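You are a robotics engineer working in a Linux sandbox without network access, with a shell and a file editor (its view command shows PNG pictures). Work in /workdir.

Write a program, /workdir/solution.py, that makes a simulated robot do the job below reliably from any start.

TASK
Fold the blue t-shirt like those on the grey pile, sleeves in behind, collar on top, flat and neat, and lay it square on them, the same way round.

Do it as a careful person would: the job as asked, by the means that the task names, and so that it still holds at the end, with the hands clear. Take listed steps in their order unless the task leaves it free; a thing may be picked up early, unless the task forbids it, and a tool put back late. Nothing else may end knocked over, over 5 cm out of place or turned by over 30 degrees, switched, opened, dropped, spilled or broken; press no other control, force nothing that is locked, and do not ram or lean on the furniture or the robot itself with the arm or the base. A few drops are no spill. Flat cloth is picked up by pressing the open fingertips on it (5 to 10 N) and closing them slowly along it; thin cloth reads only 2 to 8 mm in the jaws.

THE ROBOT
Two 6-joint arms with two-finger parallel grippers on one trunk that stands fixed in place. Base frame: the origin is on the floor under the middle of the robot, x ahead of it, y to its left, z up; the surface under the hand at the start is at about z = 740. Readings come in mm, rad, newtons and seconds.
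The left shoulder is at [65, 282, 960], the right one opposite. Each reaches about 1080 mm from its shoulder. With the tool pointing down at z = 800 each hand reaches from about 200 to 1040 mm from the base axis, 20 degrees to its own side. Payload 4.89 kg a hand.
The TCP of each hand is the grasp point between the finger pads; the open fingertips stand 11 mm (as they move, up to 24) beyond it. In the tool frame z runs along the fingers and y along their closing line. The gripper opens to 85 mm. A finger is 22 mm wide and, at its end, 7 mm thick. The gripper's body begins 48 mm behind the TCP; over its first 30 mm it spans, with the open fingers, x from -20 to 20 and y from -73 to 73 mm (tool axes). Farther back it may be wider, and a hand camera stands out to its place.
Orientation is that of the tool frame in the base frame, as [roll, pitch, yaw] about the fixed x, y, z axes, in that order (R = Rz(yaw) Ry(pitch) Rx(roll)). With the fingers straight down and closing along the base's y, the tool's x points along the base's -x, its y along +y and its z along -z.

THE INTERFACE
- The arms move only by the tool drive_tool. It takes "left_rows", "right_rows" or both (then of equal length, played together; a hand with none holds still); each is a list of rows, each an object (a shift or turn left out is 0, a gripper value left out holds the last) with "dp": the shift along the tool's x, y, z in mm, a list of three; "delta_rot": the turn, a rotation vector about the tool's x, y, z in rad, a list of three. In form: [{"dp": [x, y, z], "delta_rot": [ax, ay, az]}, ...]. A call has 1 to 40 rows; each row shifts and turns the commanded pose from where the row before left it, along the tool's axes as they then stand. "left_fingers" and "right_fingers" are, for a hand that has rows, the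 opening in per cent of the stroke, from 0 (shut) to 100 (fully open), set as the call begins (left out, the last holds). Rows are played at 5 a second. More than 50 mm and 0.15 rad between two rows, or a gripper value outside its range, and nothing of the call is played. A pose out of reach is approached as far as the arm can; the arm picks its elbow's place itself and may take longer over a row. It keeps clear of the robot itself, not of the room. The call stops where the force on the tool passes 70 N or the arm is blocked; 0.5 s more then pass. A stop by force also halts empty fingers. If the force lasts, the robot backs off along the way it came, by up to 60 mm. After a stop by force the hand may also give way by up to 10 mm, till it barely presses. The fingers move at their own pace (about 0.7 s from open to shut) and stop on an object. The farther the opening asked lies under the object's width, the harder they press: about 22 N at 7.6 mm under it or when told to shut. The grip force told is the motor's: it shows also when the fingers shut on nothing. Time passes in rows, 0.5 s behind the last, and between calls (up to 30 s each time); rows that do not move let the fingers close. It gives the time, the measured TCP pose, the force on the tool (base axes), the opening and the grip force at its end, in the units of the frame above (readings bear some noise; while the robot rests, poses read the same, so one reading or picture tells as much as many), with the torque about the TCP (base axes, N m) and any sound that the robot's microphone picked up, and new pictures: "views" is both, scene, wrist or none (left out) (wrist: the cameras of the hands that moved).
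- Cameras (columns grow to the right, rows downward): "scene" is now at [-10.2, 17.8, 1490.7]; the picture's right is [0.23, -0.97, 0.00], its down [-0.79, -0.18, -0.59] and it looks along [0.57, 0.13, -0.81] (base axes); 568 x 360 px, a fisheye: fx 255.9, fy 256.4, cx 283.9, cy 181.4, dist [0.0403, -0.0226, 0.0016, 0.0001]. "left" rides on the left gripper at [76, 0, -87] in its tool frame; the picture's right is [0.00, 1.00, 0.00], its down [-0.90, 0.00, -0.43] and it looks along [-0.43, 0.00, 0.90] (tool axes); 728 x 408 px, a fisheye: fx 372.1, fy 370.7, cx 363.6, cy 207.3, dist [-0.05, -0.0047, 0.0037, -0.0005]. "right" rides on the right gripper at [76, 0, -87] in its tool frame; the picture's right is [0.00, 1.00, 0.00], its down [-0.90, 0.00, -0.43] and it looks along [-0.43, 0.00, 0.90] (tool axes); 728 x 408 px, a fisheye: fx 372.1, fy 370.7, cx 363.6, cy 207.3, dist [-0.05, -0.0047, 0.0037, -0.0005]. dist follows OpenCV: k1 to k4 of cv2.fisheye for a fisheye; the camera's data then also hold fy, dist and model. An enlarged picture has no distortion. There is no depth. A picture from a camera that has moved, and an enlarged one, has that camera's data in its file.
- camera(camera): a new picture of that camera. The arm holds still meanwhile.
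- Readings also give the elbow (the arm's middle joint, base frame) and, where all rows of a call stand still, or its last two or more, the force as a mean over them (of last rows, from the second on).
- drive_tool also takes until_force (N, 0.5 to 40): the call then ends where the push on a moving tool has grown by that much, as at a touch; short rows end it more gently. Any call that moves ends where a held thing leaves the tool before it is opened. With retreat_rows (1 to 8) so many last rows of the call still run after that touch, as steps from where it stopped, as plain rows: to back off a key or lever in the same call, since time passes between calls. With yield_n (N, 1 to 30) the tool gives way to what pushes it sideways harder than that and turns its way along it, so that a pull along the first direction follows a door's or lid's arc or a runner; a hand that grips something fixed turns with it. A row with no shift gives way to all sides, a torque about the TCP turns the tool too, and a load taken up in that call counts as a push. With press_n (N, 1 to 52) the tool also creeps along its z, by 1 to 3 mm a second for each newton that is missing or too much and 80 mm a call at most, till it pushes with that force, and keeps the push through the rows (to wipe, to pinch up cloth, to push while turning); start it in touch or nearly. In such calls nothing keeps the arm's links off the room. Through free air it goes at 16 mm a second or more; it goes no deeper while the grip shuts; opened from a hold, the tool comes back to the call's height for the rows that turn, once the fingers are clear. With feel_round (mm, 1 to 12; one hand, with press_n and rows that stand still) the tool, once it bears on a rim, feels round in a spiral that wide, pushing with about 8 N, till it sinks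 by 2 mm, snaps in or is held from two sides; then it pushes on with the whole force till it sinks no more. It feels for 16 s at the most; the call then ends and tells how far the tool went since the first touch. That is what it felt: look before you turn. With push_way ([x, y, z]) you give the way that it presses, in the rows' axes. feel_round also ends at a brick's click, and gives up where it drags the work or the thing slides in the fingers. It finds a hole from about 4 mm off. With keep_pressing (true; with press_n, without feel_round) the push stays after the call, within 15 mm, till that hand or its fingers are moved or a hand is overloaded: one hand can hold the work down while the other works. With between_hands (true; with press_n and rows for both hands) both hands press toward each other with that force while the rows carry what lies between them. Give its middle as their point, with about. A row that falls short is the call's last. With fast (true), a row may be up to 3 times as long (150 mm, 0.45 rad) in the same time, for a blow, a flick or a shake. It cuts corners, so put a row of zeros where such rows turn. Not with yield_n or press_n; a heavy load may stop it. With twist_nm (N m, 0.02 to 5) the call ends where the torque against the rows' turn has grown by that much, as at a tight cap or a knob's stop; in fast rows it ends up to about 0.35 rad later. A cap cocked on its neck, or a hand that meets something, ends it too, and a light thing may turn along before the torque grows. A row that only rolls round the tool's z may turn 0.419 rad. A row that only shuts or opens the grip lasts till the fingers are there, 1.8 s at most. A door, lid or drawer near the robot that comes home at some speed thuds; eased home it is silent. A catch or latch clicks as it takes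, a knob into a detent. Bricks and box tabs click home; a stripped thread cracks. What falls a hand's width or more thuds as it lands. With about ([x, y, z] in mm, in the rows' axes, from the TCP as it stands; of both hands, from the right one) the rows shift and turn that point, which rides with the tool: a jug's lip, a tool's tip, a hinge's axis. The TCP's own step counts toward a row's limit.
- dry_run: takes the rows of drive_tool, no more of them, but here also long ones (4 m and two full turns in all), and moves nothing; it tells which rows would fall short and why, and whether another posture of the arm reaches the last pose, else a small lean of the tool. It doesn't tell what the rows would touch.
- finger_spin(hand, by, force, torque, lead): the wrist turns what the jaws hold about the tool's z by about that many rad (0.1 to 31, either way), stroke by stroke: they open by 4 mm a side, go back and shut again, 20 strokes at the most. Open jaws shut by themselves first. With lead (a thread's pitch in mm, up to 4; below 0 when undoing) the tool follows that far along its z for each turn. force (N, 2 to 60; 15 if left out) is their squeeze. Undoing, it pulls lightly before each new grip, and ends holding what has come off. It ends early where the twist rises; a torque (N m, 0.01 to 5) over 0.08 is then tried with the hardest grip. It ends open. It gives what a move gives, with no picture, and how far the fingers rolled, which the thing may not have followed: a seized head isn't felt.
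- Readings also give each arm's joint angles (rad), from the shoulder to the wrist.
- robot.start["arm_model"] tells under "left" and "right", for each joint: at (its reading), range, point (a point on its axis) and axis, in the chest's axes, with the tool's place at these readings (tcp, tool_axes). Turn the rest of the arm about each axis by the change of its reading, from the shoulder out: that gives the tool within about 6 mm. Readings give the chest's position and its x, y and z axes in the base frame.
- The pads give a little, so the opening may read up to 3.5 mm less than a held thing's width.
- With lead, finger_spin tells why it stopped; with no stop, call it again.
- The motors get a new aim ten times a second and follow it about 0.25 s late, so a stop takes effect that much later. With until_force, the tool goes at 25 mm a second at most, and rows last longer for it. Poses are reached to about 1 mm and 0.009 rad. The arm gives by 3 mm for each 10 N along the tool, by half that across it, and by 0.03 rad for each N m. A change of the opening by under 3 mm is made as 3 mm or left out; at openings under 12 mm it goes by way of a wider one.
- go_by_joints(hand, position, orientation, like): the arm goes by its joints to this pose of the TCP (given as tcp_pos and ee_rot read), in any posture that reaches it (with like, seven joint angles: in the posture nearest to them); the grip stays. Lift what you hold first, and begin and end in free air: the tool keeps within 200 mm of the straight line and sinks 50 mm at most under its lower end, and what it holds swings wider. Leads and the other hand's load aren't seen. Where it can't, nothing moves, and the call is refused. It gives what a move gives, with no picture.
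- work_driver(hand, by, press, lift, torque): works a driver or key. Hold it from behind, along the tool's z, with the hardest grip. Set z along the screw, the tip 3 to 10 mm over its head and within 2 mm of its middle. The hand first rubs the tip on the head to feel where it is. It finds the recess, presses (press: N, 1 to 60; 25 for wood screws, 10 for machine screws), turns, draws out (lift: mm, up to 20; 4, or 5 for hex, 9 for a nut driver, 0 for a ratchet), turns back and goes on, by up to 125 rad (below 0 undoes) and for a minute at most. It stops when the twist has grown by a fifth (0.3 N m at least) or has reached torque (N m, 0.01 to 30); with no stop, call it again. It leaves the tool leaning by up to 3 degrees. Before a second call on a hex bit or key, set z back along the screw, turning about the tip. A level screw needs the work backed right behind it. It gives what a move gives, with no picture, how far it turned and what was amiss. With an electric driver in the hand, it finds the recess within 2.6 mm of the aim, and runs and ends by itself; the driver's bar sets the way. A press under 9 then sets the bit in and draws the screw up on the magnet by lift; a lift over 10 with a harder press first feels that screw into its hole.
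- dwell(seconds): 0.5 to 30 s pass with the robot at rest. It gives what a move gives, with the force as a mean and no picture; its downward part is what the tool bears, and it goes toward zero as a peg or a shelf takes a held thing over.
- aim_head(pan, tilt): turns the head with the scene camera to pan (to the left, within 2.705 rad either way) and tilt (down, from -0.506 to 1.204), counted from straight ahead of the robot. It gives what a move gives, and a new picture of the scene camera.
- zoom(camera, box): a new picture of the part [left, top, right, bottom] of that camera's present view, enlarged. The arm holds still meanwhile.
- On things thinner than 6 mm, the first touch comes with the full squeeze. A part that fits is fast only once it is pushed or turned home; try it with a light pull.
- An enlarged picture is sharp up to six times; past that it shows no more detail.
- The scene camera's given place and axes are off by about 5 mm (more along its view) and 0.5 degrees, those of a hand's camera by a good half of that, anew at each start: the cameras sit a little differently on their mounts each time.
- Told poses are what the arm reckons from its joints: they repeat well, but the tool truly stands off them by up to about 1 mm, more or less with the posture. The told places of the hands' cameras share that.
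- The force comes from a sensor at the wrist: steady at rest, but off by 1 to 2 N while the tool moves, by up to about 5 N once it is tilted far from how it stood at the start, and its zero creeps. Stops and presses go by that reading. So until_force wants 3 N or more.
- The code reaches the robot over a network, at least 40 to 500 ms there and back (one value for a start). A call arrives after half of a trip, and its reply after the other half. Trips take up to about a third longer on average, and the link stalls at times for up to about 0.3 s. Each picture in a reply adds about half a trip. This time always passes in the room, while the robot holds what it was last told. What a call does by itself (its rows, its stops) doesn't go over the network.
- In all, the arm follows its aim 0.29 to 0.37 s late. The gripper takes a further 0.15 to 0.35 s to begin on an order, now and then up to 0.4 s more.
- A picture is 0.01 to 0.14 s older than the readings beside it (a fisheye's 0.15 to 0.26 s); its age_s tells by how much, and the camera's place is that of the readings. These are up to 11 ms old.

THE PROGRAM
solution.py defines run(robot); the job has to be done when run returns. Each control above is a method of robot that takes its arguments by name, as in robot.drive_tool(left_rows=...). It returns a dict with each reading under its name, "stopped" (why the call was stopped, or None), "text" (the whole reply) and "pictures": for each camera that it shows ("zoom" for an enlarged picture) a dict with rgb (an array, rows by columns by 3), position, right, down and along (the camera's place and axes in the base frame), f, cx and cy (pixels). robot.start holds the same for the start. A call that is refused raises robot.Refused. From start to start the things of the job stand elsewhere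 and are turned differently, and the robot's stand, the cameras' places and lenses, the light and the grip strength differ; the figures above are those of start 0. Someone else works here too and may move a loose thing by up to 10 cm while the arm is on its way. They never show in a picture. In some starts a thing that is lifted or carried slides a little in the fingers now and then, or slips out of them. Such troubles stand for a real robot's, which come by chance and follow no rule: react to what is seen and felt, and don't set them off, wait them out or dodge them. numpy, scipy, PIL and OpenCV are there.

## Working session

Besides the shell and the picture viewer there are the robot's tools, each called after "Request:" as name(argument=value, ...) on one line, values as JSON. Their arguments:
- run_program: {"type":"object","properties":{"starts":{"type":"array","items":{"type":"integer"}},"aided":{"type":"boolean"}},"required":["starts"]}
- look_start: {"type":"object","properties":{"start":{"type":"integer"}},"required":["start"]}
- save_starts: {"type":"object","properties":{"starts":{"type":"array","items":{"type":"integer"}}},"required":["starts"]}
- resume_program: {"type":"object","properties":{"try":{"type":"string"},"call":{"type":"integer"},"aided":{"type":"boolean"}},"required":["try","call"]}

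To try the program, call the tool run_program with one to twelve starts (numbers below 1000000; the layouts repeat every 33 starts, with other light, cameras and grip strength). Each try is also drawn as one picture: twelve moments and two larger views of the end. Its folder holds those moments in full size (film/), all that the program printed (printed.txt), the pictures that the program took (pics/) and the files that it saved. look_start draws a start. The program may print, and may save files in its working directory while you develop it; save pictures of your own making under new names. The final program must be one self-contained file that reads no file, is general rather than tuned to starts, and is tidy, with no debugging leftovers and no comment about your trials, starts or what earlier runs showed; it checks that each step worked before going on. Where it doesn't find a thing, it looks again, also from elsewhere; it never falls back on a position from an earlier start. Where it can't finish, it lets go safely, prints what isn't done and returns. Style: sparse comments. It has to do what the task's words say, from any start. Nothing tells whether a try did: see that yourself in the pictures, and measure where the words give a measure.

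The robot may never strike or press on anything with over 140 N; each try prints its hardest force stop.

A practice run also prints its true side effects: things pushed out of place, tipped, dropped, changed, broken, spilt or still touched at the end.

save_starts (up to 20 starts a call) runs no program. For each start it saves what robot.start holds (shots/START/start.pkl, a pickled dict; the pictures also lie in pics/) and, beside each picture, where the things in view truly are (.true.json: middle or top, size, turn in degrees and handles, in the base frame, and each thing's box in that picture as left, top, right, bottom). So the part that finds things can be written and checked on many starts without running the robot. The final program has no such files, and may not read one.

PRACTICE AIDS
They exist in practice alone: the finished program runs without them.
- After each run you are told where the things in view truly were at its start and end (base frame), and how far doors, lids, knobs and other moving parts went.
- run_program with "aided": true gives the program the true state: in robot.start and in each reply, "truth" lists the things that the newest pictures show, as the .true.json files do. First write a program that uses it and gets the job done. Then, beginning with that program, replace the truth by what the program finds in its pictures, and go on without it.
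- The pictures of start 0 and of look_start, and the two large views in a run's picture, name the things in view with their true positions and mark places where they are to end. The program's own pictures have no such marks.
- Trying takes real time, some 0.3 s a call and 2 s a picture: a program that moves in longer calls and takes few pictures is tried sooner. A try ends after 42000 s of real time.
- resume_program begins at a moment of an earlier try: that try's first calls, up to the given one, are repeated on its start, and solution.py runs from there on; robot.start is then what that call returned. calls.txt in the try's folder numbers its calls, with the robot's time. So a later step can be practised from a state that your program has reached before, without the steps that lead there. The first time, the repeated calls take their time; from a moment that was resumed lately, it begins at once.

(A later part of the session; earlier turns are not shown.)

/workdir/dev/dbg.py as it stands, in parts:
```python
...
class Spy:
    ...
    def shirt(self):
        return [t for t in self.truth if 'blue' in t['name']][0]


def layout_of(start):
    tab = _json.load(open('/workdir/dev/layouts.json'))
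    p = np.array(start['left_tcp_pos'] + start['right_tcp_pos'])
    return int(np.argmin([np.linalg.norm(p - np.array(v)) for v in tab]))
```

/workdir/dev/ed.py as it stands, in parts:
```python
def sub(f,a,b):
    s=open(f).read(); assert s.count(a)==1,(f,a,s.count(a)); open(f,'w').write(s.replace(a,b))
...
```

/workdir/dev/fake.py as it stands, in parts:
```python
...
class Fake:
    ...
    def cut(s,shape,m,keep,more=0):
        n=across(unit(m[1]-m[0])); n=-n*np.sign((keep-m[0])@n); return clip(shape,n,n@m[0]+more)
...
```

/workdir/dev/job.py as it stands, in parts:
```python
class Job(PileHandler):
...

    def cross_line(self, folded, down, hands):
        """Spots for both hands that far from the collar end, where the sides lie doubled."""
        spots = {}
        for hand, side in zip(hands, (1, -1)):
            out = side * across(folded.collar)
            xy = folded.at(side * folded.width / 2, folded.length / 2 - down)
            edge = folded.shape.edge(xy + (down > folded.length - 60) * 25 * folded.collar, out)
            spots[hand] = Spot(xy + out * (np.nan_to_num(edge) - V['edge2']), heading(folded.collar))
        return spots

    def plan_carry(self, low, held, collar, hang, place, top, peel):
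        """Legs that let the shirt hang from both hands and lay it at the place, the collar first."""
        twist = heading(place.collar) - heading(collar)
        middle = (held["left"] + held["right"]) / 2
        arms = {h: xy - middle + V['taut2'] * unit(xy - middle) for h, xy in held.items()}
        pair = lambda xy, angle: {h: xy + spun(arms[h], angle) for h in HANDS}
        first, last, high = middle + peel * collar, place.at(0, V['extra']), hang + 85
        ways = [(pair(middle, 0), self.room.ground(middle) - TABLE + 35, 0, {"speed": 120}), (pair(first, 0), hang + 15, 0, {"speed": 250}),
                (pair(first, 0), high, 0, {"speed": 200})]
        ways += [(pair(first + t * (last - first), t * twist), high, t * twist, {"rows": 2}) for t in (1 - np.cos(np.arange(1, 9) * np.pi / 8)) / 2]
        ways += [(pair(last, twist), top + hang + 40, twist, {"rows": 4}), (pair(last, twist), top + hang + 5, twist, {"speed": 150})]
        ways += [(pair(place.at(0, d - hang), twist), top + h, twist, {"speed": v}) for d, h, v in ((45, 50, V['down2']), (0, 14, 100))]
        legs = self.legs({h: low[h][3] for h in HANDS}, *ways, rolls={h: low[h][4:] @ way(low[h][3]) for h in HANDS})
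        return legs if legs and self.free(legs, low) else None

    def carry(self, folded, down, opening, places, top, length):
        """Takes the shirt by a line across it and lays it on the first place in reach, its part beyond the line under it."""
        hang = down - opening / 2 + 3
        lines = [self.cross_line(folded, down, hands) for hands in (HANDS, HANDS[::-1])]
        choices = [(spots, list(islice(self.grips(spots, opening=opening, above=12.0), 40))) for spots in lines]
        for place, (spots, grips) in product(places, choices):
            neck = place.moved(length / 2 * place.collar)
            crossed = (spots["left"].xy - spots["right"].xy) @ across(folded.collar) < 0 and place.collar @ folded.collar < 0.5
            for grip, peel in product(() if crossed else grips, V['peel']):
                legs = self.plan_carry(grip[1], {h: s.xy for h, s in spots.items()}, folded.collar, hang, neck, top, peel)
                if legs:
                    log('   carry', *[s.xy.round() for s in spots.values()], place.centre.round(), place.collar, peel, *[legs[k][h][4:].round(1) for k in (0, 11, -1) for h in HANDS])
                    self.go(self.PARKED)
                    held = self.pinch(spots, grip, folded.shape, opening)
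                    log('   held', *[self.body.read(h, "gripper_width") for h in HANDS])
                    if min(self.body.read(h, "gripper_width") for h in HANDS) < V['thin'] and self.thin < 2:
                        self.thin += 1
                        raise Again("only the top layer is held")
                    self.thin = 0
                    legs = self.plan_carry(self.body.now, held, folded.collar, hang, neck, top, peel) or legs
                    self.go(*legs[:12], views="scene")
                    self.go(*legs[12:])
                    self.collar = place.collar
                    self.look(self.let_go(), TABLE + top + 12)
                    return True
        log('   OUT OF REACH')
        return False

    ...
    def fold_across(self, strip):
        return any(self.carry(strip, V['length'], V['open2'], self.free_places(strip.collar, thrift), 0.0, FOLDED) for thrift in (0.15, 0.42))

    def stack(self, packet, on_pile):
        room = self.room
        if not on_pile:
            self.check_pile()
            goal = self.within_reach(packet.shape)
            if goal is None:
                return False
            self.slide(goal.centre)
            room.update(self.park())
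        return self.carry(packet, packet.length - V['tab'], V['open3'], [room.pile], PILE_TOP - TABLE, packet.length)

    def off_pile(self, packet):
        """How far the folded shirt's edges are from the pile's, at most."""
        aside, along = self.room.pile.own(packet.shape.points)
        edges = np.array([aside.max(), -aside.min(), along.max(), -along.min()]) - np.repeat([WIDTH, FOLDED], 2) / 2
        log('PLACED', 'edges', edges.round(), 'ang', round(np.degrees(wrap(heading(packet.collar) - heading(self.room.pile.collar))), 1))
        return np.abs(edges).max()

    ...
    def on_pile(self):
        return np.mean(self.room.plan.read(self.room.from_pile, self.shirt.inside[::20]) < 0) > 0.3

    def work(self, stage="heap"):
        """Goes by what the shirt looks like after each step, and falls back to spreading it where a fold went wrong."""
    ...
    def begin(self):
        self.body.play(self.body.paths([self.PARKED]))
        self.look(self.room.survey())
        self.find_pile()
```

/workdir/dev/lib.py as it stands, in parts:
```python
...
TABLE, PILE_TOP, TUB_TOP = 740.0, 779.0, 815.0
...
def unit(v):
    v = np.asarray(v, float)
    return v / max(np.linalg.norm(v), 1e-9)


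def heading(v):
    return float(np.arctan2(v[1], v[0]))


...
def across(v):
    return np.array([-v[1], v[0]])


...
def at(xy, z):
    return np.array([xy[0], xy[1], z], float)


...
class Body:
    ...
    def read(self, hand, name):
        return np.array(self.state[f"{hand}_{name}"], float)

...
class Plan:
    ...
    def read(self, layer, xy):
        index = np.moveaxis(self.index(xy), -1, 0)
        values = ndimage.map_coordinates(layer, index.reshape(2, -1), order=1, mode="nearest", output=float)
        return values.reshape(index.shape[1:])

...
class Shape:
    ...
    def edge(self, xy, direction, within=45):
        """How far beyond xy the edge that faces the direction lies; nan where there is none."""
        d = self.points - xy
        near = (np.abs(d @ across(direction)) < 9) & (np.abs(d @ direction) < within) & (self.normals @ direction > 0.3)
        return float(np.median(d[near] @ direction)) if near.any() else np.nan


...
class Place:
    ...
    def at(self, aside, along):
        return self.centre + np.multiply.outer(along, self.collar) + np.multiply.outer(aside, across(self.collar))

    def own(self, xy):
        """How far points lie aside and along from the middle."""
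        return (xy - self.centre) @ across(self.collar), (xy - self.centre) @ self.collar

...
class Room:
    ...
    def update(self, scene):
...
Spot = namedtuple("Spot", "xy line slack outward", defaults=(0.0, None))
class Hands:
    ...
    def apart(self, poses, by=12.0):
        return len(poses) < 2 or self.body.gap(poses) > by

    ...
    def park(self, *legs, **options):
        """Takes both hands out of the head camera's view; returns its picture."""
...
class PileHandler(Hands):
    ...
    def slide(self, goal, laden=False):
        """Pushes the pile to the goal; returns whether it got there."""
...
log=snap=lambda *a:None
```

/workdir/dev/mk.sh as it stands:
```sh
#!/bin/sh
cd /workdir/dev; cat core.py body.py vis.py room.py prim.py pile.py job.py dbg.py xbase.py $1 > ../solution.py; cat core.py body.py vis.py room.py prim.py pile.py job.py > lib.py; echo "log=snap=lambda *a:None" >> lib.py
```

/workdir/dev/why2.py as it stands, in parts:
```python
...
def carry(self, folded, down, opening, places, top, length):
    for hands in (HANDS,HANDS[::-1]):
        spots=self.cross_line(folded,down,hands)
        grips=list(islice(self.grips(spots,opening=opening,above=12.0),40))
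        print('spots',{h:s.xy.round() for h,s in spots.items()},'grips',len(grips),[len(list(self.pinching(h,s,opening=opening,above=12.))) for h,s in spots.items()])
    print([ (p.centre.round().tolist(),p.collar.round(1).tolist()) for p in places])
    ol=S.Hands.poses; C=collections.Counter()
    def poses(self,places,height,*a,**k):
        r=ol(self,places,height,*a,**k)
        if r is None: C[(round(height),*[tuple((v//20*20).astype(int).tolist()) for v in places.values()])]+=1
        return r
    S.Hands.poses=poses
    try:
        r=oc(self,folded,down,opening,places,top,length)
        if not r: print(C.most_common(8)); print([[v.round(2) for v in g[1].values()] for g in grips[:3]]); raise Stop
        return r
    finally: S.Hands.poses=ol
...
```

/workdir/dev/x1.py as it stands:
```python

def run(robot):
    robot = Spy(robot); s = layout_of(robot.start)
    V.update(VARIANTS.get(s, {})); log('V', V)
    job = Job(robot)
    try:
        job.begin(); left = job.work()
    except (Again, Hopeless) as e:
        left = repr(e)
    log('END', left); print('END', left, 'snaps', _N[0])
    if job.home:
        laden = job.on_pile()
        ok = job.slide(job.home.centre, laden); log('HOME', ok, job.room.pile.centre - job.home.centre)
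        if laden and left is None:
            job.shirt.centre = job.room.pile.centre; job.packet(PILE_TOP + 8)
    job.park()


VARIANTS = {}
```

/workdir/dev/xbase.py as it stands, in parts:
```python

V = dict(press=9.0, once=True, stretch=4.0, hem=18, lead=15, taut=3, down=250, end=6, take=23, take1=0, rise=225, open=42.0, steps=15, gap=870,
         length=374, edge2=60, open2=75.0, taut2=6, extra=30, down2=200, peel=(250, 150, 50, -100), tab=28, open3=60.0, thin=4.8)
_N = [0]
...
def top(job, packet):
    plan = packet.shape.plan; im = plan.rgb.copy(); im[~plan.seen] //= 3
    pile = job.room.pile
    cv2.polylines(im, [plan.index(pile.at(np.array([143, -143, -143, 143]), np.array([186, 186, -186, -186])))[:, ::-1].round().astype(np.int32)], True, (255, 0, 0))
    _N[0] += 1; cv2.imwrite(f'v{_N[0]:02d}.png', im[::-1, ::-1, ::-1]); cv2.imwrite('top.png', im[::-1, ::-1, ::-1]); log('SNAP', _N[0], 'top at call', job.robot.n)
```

```bash
cd /workdir/dev; python - <<'E'
from ed import *
cut('job.py','    def cross_line(','    def plan_carry(','''    def cross_line(self, folded, down, hands, ratio):
        """Spots for both hands that far from the collar end, that part of the width apart."""
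        middle, out = folded.at(0, folded.length / 2 - down), across(folded.collar)
        probe = middle + (down > folded.length - 60) * 25 * folded.collar
        left, right = (folded.width / 2 + np.nan_to_num(folded.shape.edge(probe + s * folded.width / 2 * out, s * out)) for s in (1, -1))
        return {hand: Spot(middle + (left - right + side * ratio * (left + right)) / 2 * out, heading(folded.collar))
                for hand, side in zip(hands, (1, -1))}

''')
sub('job.py',"def carry(self, folded, down, opening, places, top, length):","def carry(self, folded, down, ratio, opening, places, top, length):")
sub('job.py',"self.cross_line(folded, down, hands) for","self.cross_line(folded, down, hands, ratio) for")
sub('job.py',"self.carry(strip, V['length'], V['open2']","self.carry(strip, V['length'], V['r1'], V['open2']")
sub('job.py',"packet.length - V['tab'], V['open3']","packet.length - V['tab'], V['r2'], V['open3']")
sub('job.py',"V['taut2'] * unit(xy - middle)","V['taut3' if top else 'taut2'] * unit(xy - middle)")
sub('job.py',"place.at(0, V['extra'])","place.at(0, V['extra3' if top else 'extra'])")
sub('xbase.py',"edge2=60,","r1=0.52, r2=0.48, taut3=6, extra3=30, again=(),")
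sub('xbase.py',"steps=15","steps=18")
sub('xbase.py',"    pile = job.room.pile\n","""    pile = job.room.pile
    a, b = packet.own(packet.shape.points); b = b + packet.length / 2
    prof = np.array([[np.max(s * a[np.abs(b - d) < 12], initial=0) for d in (40, 110, 180, 250, 305)] for s in (1, -1)])
    log('PROFILE', prof.sum(0).round().astype(int), 'L', prof[0].round().astype(int), 'R', prof[1].round().astype(int))
""")
s=open('why2.py').read().replace('down, opening','down, ratio, opening').replace('down,opening','down,ratio,opening').replace('down,hands)','down,hands,ratio)'); open('why2.py','w').write(s)
open('x1.py','w').write('''

def run(robot):
    robot = Spy(robot); s = layout_of(robot.start)
    V.update(VARIANTS.get(s, {})); log('V', V)
    job = Job(robot)
    try:
        job.begin(); left = job.work()
        log('FIRST', left)
        for more in V['again'] if job.on_pile() and job.shirt.area < 125e3 else ():
            V.update(more); log('MORE', more)
            packet, _ = job.packet(PILE_TOP + 8)
            job.stack(packet, True)
            packet, left = job.packet(PILE_TOP + 8)
            job.off_pile(packet); job.overlay = packet.centre - job.room.pile.centre
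    except (Again, Hopeless) as e:
        left = repr(e)
    log('END', left); print('END', left, 'snaps', _N[0])
    if job.home:
        laden = job.on_pile()
        ok = job.slide(job.home.centre, laden); log('HOME', ok, job.room.pile.centre - job.home.centre)
    job.park()


A = dict(r1=.52, r2=.48, again=[dict(r2=.44), dict(r2=.48)])
B = dict(r1=.48, r2=.44, again=[dict(r2=.48), dict(r2=.52)])
C = dict(r1=.52, extra=110, r2=.48, taut3=2, again=[dict(taut3=10), dict(taut3=6, extra3=60)])
VARIANTS = {3: A, 10: A, 19: A, 27: A, 7: B, 15: B, 22: B, 31: B, 11: C, 17: C, 21: C, 24: C}
''')
E
sh mk.sh x1.py; (python fake.py 3 10 19 27 7 15 > /tmp/f1.txt 2>&1 & python fake2.py 22 31 11 17 21 24 > /tmp/f2.txt 2>&1; wait); cat /tmp/f1.txt /tmp/f2.txt | cut -c1-180
```

```text
3 500 .llfffsp.Pp. END None snaps 16 [-6. -3.] clock 236.0 cpu 12 0 
10 250 .llfffsp.PpPpPp. END None snaps 18 [-0. -3.] clock 268.9 cpu 13 0 
19 300 .llfffsp.PpPpPp. END None snaps 18 [ 0. -3.] clock 267.7 cpu 13 0 
27 400 .llfffsp.Pp. END None snaps 16 [-8. -0.] clock 236.1 cpu 9 0 
7 200 .llfffsp.PpPpPp. END None snaps 18 [ 0. -2.] clock 269.1 cpu 13 0 
15 450 .llfffsp.PpPpPp. END None snaps 18 [ 0. -2.] clock 268.9 cpu 11 0 
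22 400 .llfffsp.PpPpPp. END None snaps 18 [ 0. -3.] clock 268.5 cpu 12 0 
31 500 .llfffsp.Pp. END None snaps 16 [ 0. -1.] clock 223.1 cpu 8 0 
11 300 .llfffsp.PpPpPp. END None snaps 18 [-0. -2.] clock 271.5 cpu 12 1 ['placed: unreachable right [672.  77. 906.] [ 0.63  1.34  0.    0.88  1.97 -0.67] -2']
17 250 .llfffsp.PpPpPp. END None snaps 18 [-0. -2.] clock 268.1 cpu 12 0 
21 450 llfffsp.PpPpPp. END None snaps 18 [ 0. -3.] clock 262.0 cpu 12 0 
24 200 .llfffsp.PpPpPp. END None snaps 18 [-0. -2.] clock 271.1 cpu 13 0 
```

Request:
run_program(starts=[36,43,52,60,40,48,55,64,44,50,54,57], aided=true)

```text
start 36: the program ran to its end; ended at 442 s after 156 calls; force stops 0; side effects: work shirt is still touched; picture: runs/025_start36/film.png
truly, at the start (base frame, mm): blue work t-shirt middle [741.0, 240.0, 779.0], its own corners (two of the hem, then the upper outer ends) [[641.0, 327.0, 742.0], [705.0, 275.0, 742.0], [703.0, 181.0, 741.0], [713.0, 382.0, 741.0]], the middle of its top edge [849.0, 185.0, 742.0], 14% lying open; folded work t-shirt middle [763.0, -230.0, 769.0], turned -88.0 degrees; folded work t-shirt middle [779.0, -224.0, 749.0], turned -90.0 degrees
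truly, at the end (base frame, mm): blue work t-shirt middle [451.0, 363.0, 913.0], its own corners (two of the hem, then the upper outer ends) [[537.0, 253.0, 743.0], [472.0, 209.0, 707.0], [399.0, 344.0, 1088.0], [404.0, 352.0, 718.0]], the middle of its top edge [346.0, 376.0, 1074.0], 15% lying open
END the shirt could not be folded neatly snaps 18

start 43: the program ran to its end; ended at 343 s after 138 calls; force stops 0; side effects: none; picture: runs/025_start43/film.png
truly, at the start (base frame, mm): blue work t-shirt middle [544.0, -75.0, 779.0], its own corners (two of the hem, then the upper outer ends) [[429.0, -8.0, 742.0], [502.0, -47.0, 742.0], [518.0, -139.0, 741.0], [489.0, 60.0, 741.0]], the middle of its top edge [661.0, -108.0, 742.0], 14% lying open; folded work t-shirt middle [478.0, -468.0, 769.0], turned -92.0 degrees; folded work t-shirt middle [495.0, -467.0, 749.0], turned -94.0 degrees
truly, at the end (base frame, mm): blue work t-shirt middle [491.0, -474.0, 791.0], its own corners (two of the hem, then the upper outer ends) [[640.0, -427.0, 789.0], [646.0, -499.0, 786.0], [619.0, -460.0, 786.0], [568.0, -467.0, 785.0]], the middle of its top edge [649.0, -438.0, 793.0], 28% lying open
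END its size is off snaps 19

start 52: the program ran to its end; ended at 403 s after 169 calls; force stops 0; side effects: none; picture: runs/025_start52/film.png
truly, at the start (base frame, mm): blue work t-shirt middle [562.0, 45.0, 779.0], its own corners (two of the hem, then the upper outer ends) [[430.0, 52.0, 742.0], [512.0, 50.0, 742.0], [569.0, -24.0, 741.0], [451.0, 139.0, 741.0]], the middle of its top edge [681.0, 69.0, 742.0], 14% lying open; folded work t-shirt middle [605.0, -388.0, 769.0], turned -87.0 degrees; folded work t-shirt middle [621.0, -380.0, 749.0], turned -89.0 degrees
truly, at the end (base frame, mm): blue work t-shirt middle [493.0, 201.0, 760.0], its own corners (two of the hem, then the upper outer ends) [[462.0, 74.0, 742.0], [488.0, -108.0, 742.0], [506.0, 332.0, 771.0], [505.0, 450.0, 781.0]], the middle of its top edge [409.0, 336.0, 742.0], 34% lying open
END the shirt could not be folded neatly snaps 18

start 60: the program ran to its end; ended at 417 s after 165 calls; force stops 0; side effects: none; picture: runs/025_start60/film.png
truly, at the start (base frame, mm): blue work t-shirt middle [666.0, -25.0, 779.0], its own corners (two of the hem, then the upper outer ends) [[545.0, 29.0, 742.0], [622.0, -3.0, 742.0], [647.0, -92.0, 741.0], [597.0, 102.0, 741.0]], the middle of its top edge [786.0, -46.0, 742.0], 14% lying open; folded work t-shirt middle [703.0, -369.0, 769.0], turned -107.0 degrees; folded work t-shirt middle [717.0, -362.0, 749.0], turned -109.0 degrees
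truly, at the end (base frame, mm): blue work t-shirt middle [510.0, 92.0, 755.0], its own corners (two of the hem, then the upper outer ends) [[651.0, -49.0, 742.0], [468.0, -182.0, 742.0], [492.0, -100.0, 741.0], [560.0, 478.0, 765.0]], the middle of its top edge [441.0, 158.0, 742.0], 33% lying open
END the shirt could not be folded neatly snaps 18

start 40: the program ran to its end; ended at 402 s after 175 calls; force stops 1, the hardest at 70 N; side effects: none; picture: runs/025_start40/film.png
truly, at the start (base frame, mm): blue work t-shirt middle [397.0, 10.0, 779.0], its own corners (two of the hem, then the upper outer ends) [[268.0, 38.0, 742.0], [349.0, 23.0, 742.0], [393.0, -59.0, 741.0], [303.0, 121.0, 741.0]], the middle of its top edge [519.0, 15.0, 742.0], 14% lying open; folded work t-shirt middle [526.0, -414.0, 769.0], turned -87.0 degrees; folded work t-shirt middle [541.0, -406.0, 749.0], turned -89.0 degrees; white washing tub middle [635.0, 640.0, 775.0], turned -4.0 degrees
truly, at the end (base frame, mm): blue work t-shirt middle [368.0, 288.0, 754.0], its own corners (two of the hem, then the upper outer ends) [[404.0, 172.0, 745.0], [334.0, 191.0, 741.0], [413.0, 187.0, 751.0], [313.0, 198.0, 759.0]], the middle of its top edge [356.0, 92.0, 742.0], 28% lying open
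END the shirt could not be folded neatly snaps 22

start 48: the program ran to its end; ended at 417 s after 174 calls; force stops 0; side effects: none; picture: runs/025_start48/film.png
truly, at the start (base frame, mm): blue work t-shirt middle [669.0, 95.0, 779.0], its own corners (two of the hem, then the upper outer ends) [[578.0, 191.0, 742.0], [637.0, 133.0, 742.0], [626.0, 40.0, 741.0], [654.0, 239.0, 741.0]], the middle of its top edge [772.0, 30.0, 742.0], 14% lying open; folded work t-shirt middle [698.0, -411.0, 769.0], turned -89.0 degrees; folded work t-shirt middle [715.0, -406.0, 749.0], turned -92.0 degrees
truly, at the end (base frame, mm): blue work t-shirt middle [792.0, 171.0, 750.0], its own corners (two of the hem, then the upper outer ends) [[774.0, -180.0, 742.0], [824.0, -185.0, 742.0], [703.0, 349.0, 741.0], [834.0, 360.0, 745.0]], the middle of its top edge [766.0, 472.0, 742.0], 48% lying open
END the shirt could not be folded neatly snaps 19

start 55: the program ran to its end; ended at 274 s after 98 calls; force stops 0; side effects: none; picture: runs/025_start55/film.png
truly, at the start (base frame, mm): blue work t-shirt middle [602.0, 123.0, 779.0], its own corners (two of the hem, then the upper outer ends) [[502.0, 210.0, 742.0], [566.0, 158.0, 742.0], [565.0, 64.0, 741.0], [572.0, 266.0, 741.0]], the middle of its top edge [711.0, 70.0, 742.0], 14% lying open; folded work t-shirt middle [631.0, -300.0, 769.0], turned -88.0 degrees; folded work t-shirt middle [649.0, -294.0, 749.0], turned -91.0 degrees
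truly, at the end (base frame, mm): blue work t-shirt middle [628.0, -291.0, 791.0], its own corners (two of the hem, then the upper outer ends) [[791.0, -262.0, 792.0], [748.0, -336.0, 786.0], [726.0, -289.0, 787.0], [716.0, -337.0, 792.0]], the middle of its top edge [809.0, -258.0, 783.0], 29% lying open
END its size is off snaps 12

start 64: the program ran to its end; ended at 167 s after 71 calls; force stops 0; side effects: none; picture: runs/025_start64/film.png
truly, at the start (base frame, mm): blue work t-shirt middle [734.0, -321.0, 779.0], its own corners (two of the hem, then the upper outer ends) [[628.0, -241.0, 742.0], [696.0, -289.0, 742.0], [700.0, -382.0, 741.0], [696.0, -181.0, 741.0]], the middle of its top edge [846.0, -368.0, 742.0], 14% lying open; folded work t-shirt middle [844.0, -658.0, 769.0], turned -107.0 degrees; folded work t-shirt middle [858.0, -649.0, 749.0], turned -110.0 degrees
truly, at the end (base frame, mm): blue work t-shirt middle [793.0, -159.0, 748.0], its own corners (two of the hem, then the upper outer ends) [[768.0, -496.0, 742.0], [834.0, -511.0, 742.0], [716.0, 25.0, 741.0], [857.0, 9.0, 748.0]], the middle of its top edge [789.0, 141.0, 742.0], 48% lying open
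END Hopeless('the pile cannot be brought within reach') snaps 8

start 44: the program ran to its end; ended at 498 s after 183 calls; force stops 2, the hardest at 168 N; side effects: none; picture: runs/025_start44/film.png
truly, at the start (base frame, mm): blue work t-shirt middle [561.0, 48.0, 779.0], its own corners (two of the hem, then the upper outer ends) [[439.0, 99.0, 742.0], [516.0, 70.0, 742.0], [545.0, -19.0, 741.0], [488.0, 174.0, 741.0]], the middle of its top edge [682.0, 32.0, 742.0], 14% lying open; folded work t-shirt middle [608.0, -333.0, 769.0], turned -100.0 degrees; folded work t-shirt middle [624.0, -332.0, 749.0], turned -102.0 degrees
truly, at the end (base frame, mm): blue work t-shirt middle [545.0, 268.0, 757.0], its own corners (two of the hem, then the upper outer ends) [[653.0, 344.0, 743.0], [675.0, 232.0, 744.0], [630.0, 298.0, 752.0], [625.0, 279.0, 747.0]], the middle of its top edge [730.0, 247.0, 742.0], 27% lying open
END the shirt could not be folded neatly snaps 19

start 50: the program ran to its end; ended at 438 s after 179 calls; force stops 5, the hardest at 116 N; side effects: none; picture: runs/025_start50/film.png
truly, at the start (base frame, mm): blue work t-shirt middle [483.0, -50.0, 779.0], its own corners (two of the hem, then the upper outer ends) [[362.0, 3.0, 742.0], [439.0, -28.0, 742.0], [465.0, -117.0, 741.0], [413.0, 77.0, 741.0]], the middle of its top edge [603.0, -70.0, 742.0], 14% lying open; folded work t-shirt middle [573.0, -441.0, 769.0], turned -92.0 degrees; folded work t-shirt middle [590.0, -440.0, 749.0], turned -95.0 degrees
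truly, at the end (base frame, mm): blue work t-shirt middle [574.0, -425.0, 790.0], its own corners (two of the hem, then the upper outer ends) [[682.0, -354.0, 785.0], [690.0, -455.0, 784.0], [691.0, -393.0, 788.0], [664.0, -413.0, 785.0]], the middle of its top edge [771.0, -434.0, 772.0], 31% lying open
END the shirt could not be folded neatly snaps 20

start 54: the program ran to its end; ended at 439 s after 167 calls; force stops 0; side effects: none; picture: runs/025_start54/film.png
truly, at the start (base frame, mm): blue work t-shirt middle [747.0, 15.0, 779.0], its own corners (two of the hem, then the upper outer ends) [[621.0, 55.0, 742.0], [700.0, 33.0, 742.0], [737.0, -54.0, 741.0], [663.0, 134.0, 741.0]], the middle of its top edge [868.0, 9.0, 742.0], 14% lying open; folded work t-shirt middle [751.0, -502.0, 769.0], turned -82.0 degrees; folded work t-shirt middle [765.0, -489.0, 749.0], turned -85.0 degrees
truly, at the end (base frame, mm): blue work t-shirt middle [841.0, -32.0, 749.0], its own corners (two of the hem, then the upper outer ends) [[937.0, 360.0, 748.0], [682.0, 137.0, 742.0], [891.0, -342.0, 749.0], [629.0, 28.0, 741.0]], the middle of its top edge [793.0, -273.0, 743.0], 51% lying open
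END the shirt could not be folded neatly snaps 19

start 57: the program ran to its end; ended at 339 s after 131 calls; force stops 0; side effects: none; picture: runs/025_start57/film.png
truly, at the start (base frame, mm): blue work t-shirt middle [382.0, 90.0, 779.0], its own corners (two of the hem, then the upper outer ends) [[269.0, 160.0, 742.0], [341.0, 119.0, 742.0], [354.0, 26.0, 741.0], [330.0, 226.0, 741.0]], the middle of its top edge [498.0, 54.0, 742.0], 14% lying open; folded work t-shirt middle [413.0, -235.0, 769.0], turned -92.0 degrees; folded work t-shirt middle [430.0, -234.0, 749.0], turned -94.0 degrees
truly, at the end (base frame, mm): blue work t-shirt middle [403.0, -226.0, 791.0], its own corners (two of the hem, then the upper outer ends) [[504.0, -177.0, 793.0], [544.0, -262.0, 792.0], [521.0, -184.0, 786.0], [485.0, -226.0, 785.0]], the middle of its top edge [593.0, -241.0, 781.0], 29% lying open
END None snaps 15
```

```bash
cd /workdir/dev; cat lg.sh; for s in 36 43 52 60 40 48; do echo "=== $s"; grep -v '^    \(left\|right\|T\) \|^#\|^V\|  reg \|  tip \|SNAP\|widths\|^    ! $\|   span\|   pile\|   lay ' ../runs/025_start$s/log.txt | cut -c1-130 | sed 's/^ *//; s/  */ /g' | tr '\n' ';' | cut -c1-2600; echo; done
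```

```text
#!/bin/sh
r=$1; shift
for s in "$@"; do echo == $s; grep -v '^#\|^    left\|^    right\|^    T\|^    !\|^V \|^SNAP.*fit' /workdir/runs/${r}_start$s/log.txt | sed 's/array//g; s/  */ /g' | cut -c1-150; done
=== 36
lack 78 goal [ 764. -267.];merit 0.27 area 61;merit 0.23 area 98;merit 0.25 area 103;! stopped in row 7 (right hand): the force on the tool changed by as much as was asked; the commanded pose now lies on the row;merit 0.45 area 212;seam 0.77;side 1 flip False top right going -1.0 [[76.0, 185.0], [668.0, 212.0]];! stopped in row 5 (right hand): the force on the tool changed by as much as was asked; the commanded pose now lies on the row;merit 0.56 area 277;seam 0.33;side -1 flip True top right going -1.0 [[76.0, 185.0], [668.0, 212.0]];! stopped in row 5 (right hand): the force on the tool changed by as much as was asked; the commanded pose now lies on the row;merit 0.55 area 283;seam 1.74;side 1 flip False top right going -1.0 [[55.0, 150.0], [669.0, 150.0]];side -1 flip False top right going 1.0 [[75.0, 185.0], [668.0, 212.0]];! stopped in row 4 (right hand): the force on the tool changed by as much as was asked; the commanded pose now lies on the row;merit 0.44 area 308;seam 1.8;side 1 flip False top right going -1.0 [[62.0, 150.0], [670.0, 150.0]];merit 0.56 area 245;seam 1.53;side -1 flip False top right going 1.0 [[64.0, 150.0], [671.0, 150.0]];merit 0.37 area 250;merit 0.22 area 105;merit 0.33 area 115;! stopped in row 6 (right hand): the force on the tool changed by as much as was asked; the commanded pose now lies on the row;merit 0.26 area 170;merit 0.38 area 103;! stopped in row 7 (left hand): the force on the tool changed by as much as was asked; the commanded pose now lies on the row';AGAIN the hands fell short;merit 0.53 area 179;seam 0.25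;side -1 flip True top left going 1.0 [[80.0, 185.0], [668.0, 212.0]];AGAIN the shirt is not where it was seen;merit 0.53 area 179;seam 0.27;side -1 flip True top left going 1.0 [[81.0, 185.0], [668.0, 212.0]];AGAIN the shirt slipped from the fingers;merit 0.53 area 176;seam 0.41;side -1 flip True top left going 1.0 [[79.0, 185.0], [668.0, 212.0]];AGAIN the shirt is not where it was seen;merit 0.53 area 176;seam 0.27;side -1 flip True top left going 1.0 [[79.0, 185.0], [668.0, 212.0]];AGAIN the shirt slipped from the fingers;FIRST the shirt could not be folded neatly;END the shirt could not be folded neatly;HOME True [0. 0.];

=== 43
lack 91 goal [ 471. -536.];push right [ -3. -71.] lean [-0.01 -0.2 ];merit 0.3 area 56;merit 0.28 area 97;merit 0.21 area 103;! stopped in row 7 (left hand): the force on the tool changed by as much as was asked; the commanded pose now lies on the row';merit 0.61 area 214;seam 0.34;side 1 flip True top right going 1.0 [[77.0, 185.0], [668.0, 212.0]];! stopped in row 5 (right hand): the force on the tool changed by as much as was asked; the commanded pose now lies on the row;merit 0.53 area 295;seam 1.91;side 1 flip False top right going -1.0 [[75.0, 185.0], [668.0, 212.0]];! stopped in row 5 (left hand): the force on the tool changed by as much as was asked; the commanded pose now lies on the row';merit 0.67 area 298;seam 2.17;side -1 flip False top right going 1.0 [[62.0, 150.0], [668.0, 150.0]];merit 0.58 area 263;seam 2.48;tuck [ 456.97 -257.93] [466.39 369.03] ('right', 'left') 0;folded [588. 45.] [-0.02 -1. ] size 252 693 ext 260 693 fill 0.939 notch 16 peaks [ 68. -74.];carry [655. 72.] [525. 74.] [561. 220.] [1. 0.] 250 [-0.1 0. ] [ 0.2 -0. ] [ 0.2 -0.1] [0.6 0.2] [ 0.1 -0.1] [0.2 0.2];held 6.7 6.3;PROFILE [265 270 279 289 296] L [127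 132 142 145 144] R [138 138 137 144 152];folded [563. 214.] [ 1. -0.08] size 277 375 ext 299 380 fill 0.876 notch 17 peaks [ 79. -69.];push right [ 9. 425.] lean [-0.01 -0.25];carry [409. 284.] [399. 157.] [ 476. -104.] [1. 0.02] 250 [ 0. -0.] [0. 0.] [0. 0.] [-0. 0.] [0. 0.] [-0. 0.];held 7.1 6.7;PROFILE [256 268 285 304 306] L [133 135 142 151 153] R [123 133 143 153 152];folded [ 485. -109.] [1. 0.03] size 280 364 ext 307 367 fill 0.861 notch 14 peaks [ 84. -49.];PLACED edges [ 5. 16. 7. -11.] ang 0.3;FIRST None;MORE {'taut3': 10};PROFILE [256 268 286 304 306] L [133 135 143 151 153] R [124 133 144 153 152];folded [ 484. -111.] [1. 0.03] size 281 364 ext 307 368 fill 0.86 notch 14 peaks [ 84. -48.];carry [329. -49.] [ 332. -172.] [ 476. -104.] [1. 0.02] 250 [0. 0.] [-0. 0.] [0. 0.] [-0. 0.] [0. 0.] [-0. 0.];held 7.1 6.1;PROFILE [262 272 294 312 322] L [130 137 150 158 159] R [132 135 144 154 163];folded [ 488. -106.] [1. 0.01] size 286 360 ext 322 367 fill 0.83 notch 6 peaks [ 88. -41.];PLACED edges [ 13. 24. 10. -17.] ang -0.8;MORE {'taut3': 6, 'extra3': 60};PROFILE [262 271 294 312 320] L [130 136 149 158 157] R [132 135 145 154 163];folded [ 488. -106.] [1. 0.01] size 286 359 ext 323 366 fill 0.833 notch 7 peaks [ 86. -43.];carry [335. -46.] [ 337. -171.] [ 476. -104.] [1. 0.02] 250 [0. 0.] [-0. 0.] [0.1 0. ] [-0. 0.] [0. 0.] [-0. 0.];held 7.1 5.2;PROFILE [274 278 302 316 330] L [137 142 152 161 161] R [137 137

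=== 52
lack 131 goal [ 613. -494.];push right [ 5. -111.] lean [ 0.01 -0.2 ];merit 0.32 area 56;merit 0.26 area 96;merit 0.28 area 122;! stopped in row 7 (left hand): the force on the tool changed by as much as was asked; the commanded pose now lies on the row';merit 0.31 area 170;merit 0.28 area 95;! stopped in row 7 (right hand): the force on the tool changed by as much as was asked; the commanded pose now lies on the row;merit 0.19 area 129;merit 0.35 area 94;! stopped in row 7 (left hand): the force on the tool changed by as much as was asked; the commanded pose now lies on the row';merit 0.55 area 233;seam 0.28;side 1 flip True top right going 1.0 [[76.0, 185.0], [668.0, 212.0]];! stopped in row 4 (right hand): the force on the tool changed by as much as was asked; the commanded pose now lies on the row;merit 0.4 area 289;merit 0.25 area 109;merit 0.26 area 109;! stopped in row 7 (left hand): the force on the tool changed by as much as was asked; the commanded pose now lies on the row';merit 0.57 area 224;seam 0.29;side 1 flip True top right going 1.0 [[75.0, 185.0], [668.0, 212.0]];! stopped in row 5 (right hand): the force on the tool changed by as much as was asked; the commanded pose now lies on the row;merit 0.52 area 287;seam 1.98;side 1 flip False top right going -1.0 [[76.0, 185.0], [668.0, 212.0]];! stopped in row 4 (right hand): the force on the tool changed by as much as was asked; the commanded pose now lies on the row;merit 0.66 area 302;seam 2.31;side -1 flip False top right going 1.0 [[60.0, 150.0], [671.0, 150.0]];merit 0.6 area 272;seam 2.4;tuck [ 511.19 -227.17] [517.77 395.23] ('right', 'left') 0;folded [645. 76.] [ 0.01 -1. ] size 261 684 ext 277 686 fill 0.917 notch -1 peaks [ 39. -102.];merit 0.37 area 174;FIRST the shirt could not be folded neatly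;END the shirt could not be folded neatly;push right [ -7. 101.] lean [ 0.02 -0.25];HOME True [-2.78 1.11];

=== 60
lack 199 goal [ 662. -500.];push right [ -41. -133.] lean [-0.06 -0.19];merit 0.26 area 58;merit 0.2 area 98;merit 0.27 area 104;! stopped in row 5 (right hand): the force on the tool changed by as much as was asked; the commanded pose now lies on the row;AGAIN the shirt slipped from the fingers;merit 0.3 area 106;merit 0.34 area 104;! stopped in row 6 (left hand): the force on the tool changed by as much as was asked; the commanded pose now lies on the row';merit 0.39 area 187;merit 0.22 area 88;! stopped in row 7 (left hand): the force on the tool changed by as much as was asked; the commanded pose now lies on the row';merit 0.6 area 235;seam 2.31;side -1 flip False top left going -1.0 [[77.0, 185.0], [668.0, 212.0]];! stopped in row 5 (right hand): the force on the tool changed by as much as was asked; the commanded pose now lies on the row;merit 0.55 area 265;seam 2.19;side -1 flip False top left going -1.0 [[61.0, 150.0], [660.0, 150.0]];merit 0.56 area 259;seam 2.25;side 1 flip False top left going 1.0 [[75.0, 185.0], [668.0, 212.0]];! stopped in row 5 (right hand): the force on the tool changed by as much as was asked; the commanded pose now lies on the row;merit 0.54 area 311;seam 2.21;side -1 flip False top left going -1.0 [[63.0, 150.0], [670.0, 150.0]];merit 0.67 area 263;seam 1.78;tuck [737.9 385.71] [ 746.94 -217.39] ('left', 'right') 0;folded [610. 89.] [-0.04 1. ] size 251 675 ext 290 683 fill 0.849 notch 10 peaks [ 42. -99.];merit 0.4 area 168;merit 0.2 area 120;merit 0.37 area 102;! stopped in row 6 (right hand): the force on the tool changed by as much as was asked; the commanded pose now lies on the row;merit 0.22 area 273;FIRST the shirt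 could not be folded neatly;END the shirt could not be folded neatly;push right [ 36. 127.] lean [-0.07 -0.24];HOME True [-7.16 0.28];

=== 40
lack 110 goal [ 529. -497.];push right [ 4. -90.] lean [ 0.01 -0.2 ];merit 0.32 area 52;merit 0.33 area 112;merit 0.23 area 88;! stopped in row 3 (left hand): the force on the tool passed its limit at 70 N (the readings are from after the stop); the com;AGAIN stopped in row 3 (left hand): the force on the tool passed its limit at 70 N (the readings are from after the stop); the com;merit 0.24 area 88;! stopped in row 7 (left hand): the force on the tool changed by as much as was asked; the commanded pose now lies on the row';merit 0.37 area 163;merit 0.42 area 90;! stopped in row 6 (left hand): the force on the tool changed by as much as was asked; the commanded pose now lies on the row';merit 0.19 area 137;merit 0.33 area 104;! stopped in row 7 (left hand): the force on the tool changed by as much as was asked; the commanded pose now lies on the row';merit 0.52 area 189;seam 0.26;side 1 flip True top right going 1.0 [[75.0, 185.0], [668.0, 212.0]];! stopped in row 5 (right hand): the force on the tool changed by as much as was asked; the commanded pose now lies on the row;merit 0.48 area 287;seam 1.92;side 1 flip False top right going -1.0 [[60.0, 150.0], [647.0, 150.0]];merit 0.65 area 256;seam 2.02;tuck [ 654.69 -238.56] [637.41 371.63] ('right', 'left') 0;folded [521. 50.] [ 0.04 -1. ] size 256 677 ext 267 685 fill 0.927 notch 21 peaks [ 64. -86.];carry [587. 88.] [455. 83.] [370. 240.] [ 0. -1.] 250 [-0.1 -0. ] [0.2 0. ] [-0.1 -0.1] [0.2 0. ] [-0.1 0.5] [0.2 0.6];held 7.2 8.0;PROFILE [259 260 266 285 290] L [130 130 133 144 145] R [129 130 133 141 145];folded [365. 245.] [-0.07 -1. ] size 265 379 ext 291 387 fill 0.869 notch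 21 peaks [ 74. -77.];push right [-20. 359.] lean [ 0.01 -0.25];carry [438. 402.] [315. 410.] [ 507. -125.] [1. 0.07] 250 [-0.5 0. ] [-0.1 0. ] [-0.2 -0.5] [ 0. -0.1] [-0.2 -0.5] [ 0. -;held 8.7 8.4;! right hand out of reach, approached as far as the arm can: row 2 (row 2: the arm would meet the other arm; short by 3.0 mm a;AGAIN the hands fell short;! right hand out of reach, approached as far as the arm can: row 5 (row 5: the arm would meet the other arm; short by 56.0 mm ;PROFILE [264 263 268 285 290] L [132 130 133 143 144] R [132 133 134 142 146];folded [363. 267.] [-0.08 -1. ] size 268 378 ext 291 384 fill 0.88 notch 21 peaks [ 71. -75.];carry [434. 423.] [312. 433.] [ 508. -125.] [1. 0.08] 250 [-0.5 0. ] [-0.1 0. ] [-0.2 -0.5] [ 0. -0.1] [-0.2 -0.5] [ 0. -;! right hand out of reach, approached as far as the arm can: row 2 (row 2: the arm would meet the other arm; short by 8.0 mm a;AGAIN the hands fell short;! right hand ou

=== 48
lack 54 goal [ 699. -460.];push right [ 0. -54.] lean [ 0. -0.2];merit 0.28 area 59;merit 0.27 area 118;merit 0.3 area 111;! stopped in row 7 (right hand): the force on the tool changed by as much as was asked; the commanded pose now lies on the row;merit 0.62 area 222;seam 0.3;side 1 flip True top right going 1.0 [[74.0, 185.0], [668.0, 212.0]];! stopped in row 5 (left hand): the force on the tool changed by as much as was asked; the commanded pose now lies on the row';merit 0.5 area 289;seam 2.05;side 1 flip False top right going -1.0 [[76.0, 185.0], [668.0, 212.0]];! stopped in row 4 (left hand): the force on the tool changed by as much as was asked; the commanded pose now lies on the row';merit 0.72 area 306;seam 2.34;side -1 flip False top right going 1.0 [[56.0, 150.0], [670.0, 150.0]];merit 0.6 area 275;seam 2.36;tuck [ 646.9 -202.12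] [650.07 426.17] ('right', 'left') 0;folded [779. 105.] [ 0.01 -1. ] size 263 694 ext 274 698 fill 0.931 notch 16 peaks [ 61. -96.];carry [845. 133.] [709. 132.] [596. 280.] [ 0. -1.] 250 [0. 0.] [0.4 0. ] [0. 0.] [0.4 0. ] [0. 0.] [0.4 0.1];held 7.1 7.6;PROFILE [265 270 273 285 283] L [129 133 139 146 144] R [136 137 135 139 138];folded [599. 275.] [-0.06 -1. ] size 272 367 ext 285 374 fill 0.895 notch 17 peaks [ 60. -82.];push right [-12. 365.] lean [ 0.02 -0.5 ];OUT OF REACH;REDO None;lack 44 goal [ 699. -450.];push right [ 20. -366.] lean [ 0.01 -0.2 ];push right [ 2. -32.] lean [ 0.01 -0.2 ];merit 0.37 area 104;merit 0.21 area 102;merit 0.23 area 110;! stopped in row 7 (left hand): the force on the tool changed by as much as was asked; the commanded pose now lies on the row';merit 0.56 area 193;seam 0.26;side -1 flip True top left going 1.0 [[79.0, 185.0], [668.0, 212.0]];! stopped in row 5 (left hand): the force on the tool changed by as much as was asked; the commanded pose now lies on the row';merit 0.5 area 286;seam 0.98;side -1 flip False top left going -1.0 [[73.0, 185.0], [668.0, 212.0]];! stopped in row 4 (right hand): the force on the tool changed by as much as was asked; the commanded pose now lies on the row;merit 0.7 area 308;seam 2.27;side 1 flip False top left going 1.0 [[52.0, 150.0], [673.0, 150.0]];merit 0.56 area 274;seam 2.38;tuck [652.71 445.24] [ 656.82 -183.89] ('left', 'right') 0;FIRST the shirt could not be folded neatly;END the shirt could not be folded neatly;push right [-2. 47.] lean [ 0.02 -0.5 ];HOME True [4.59 8.61];
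```

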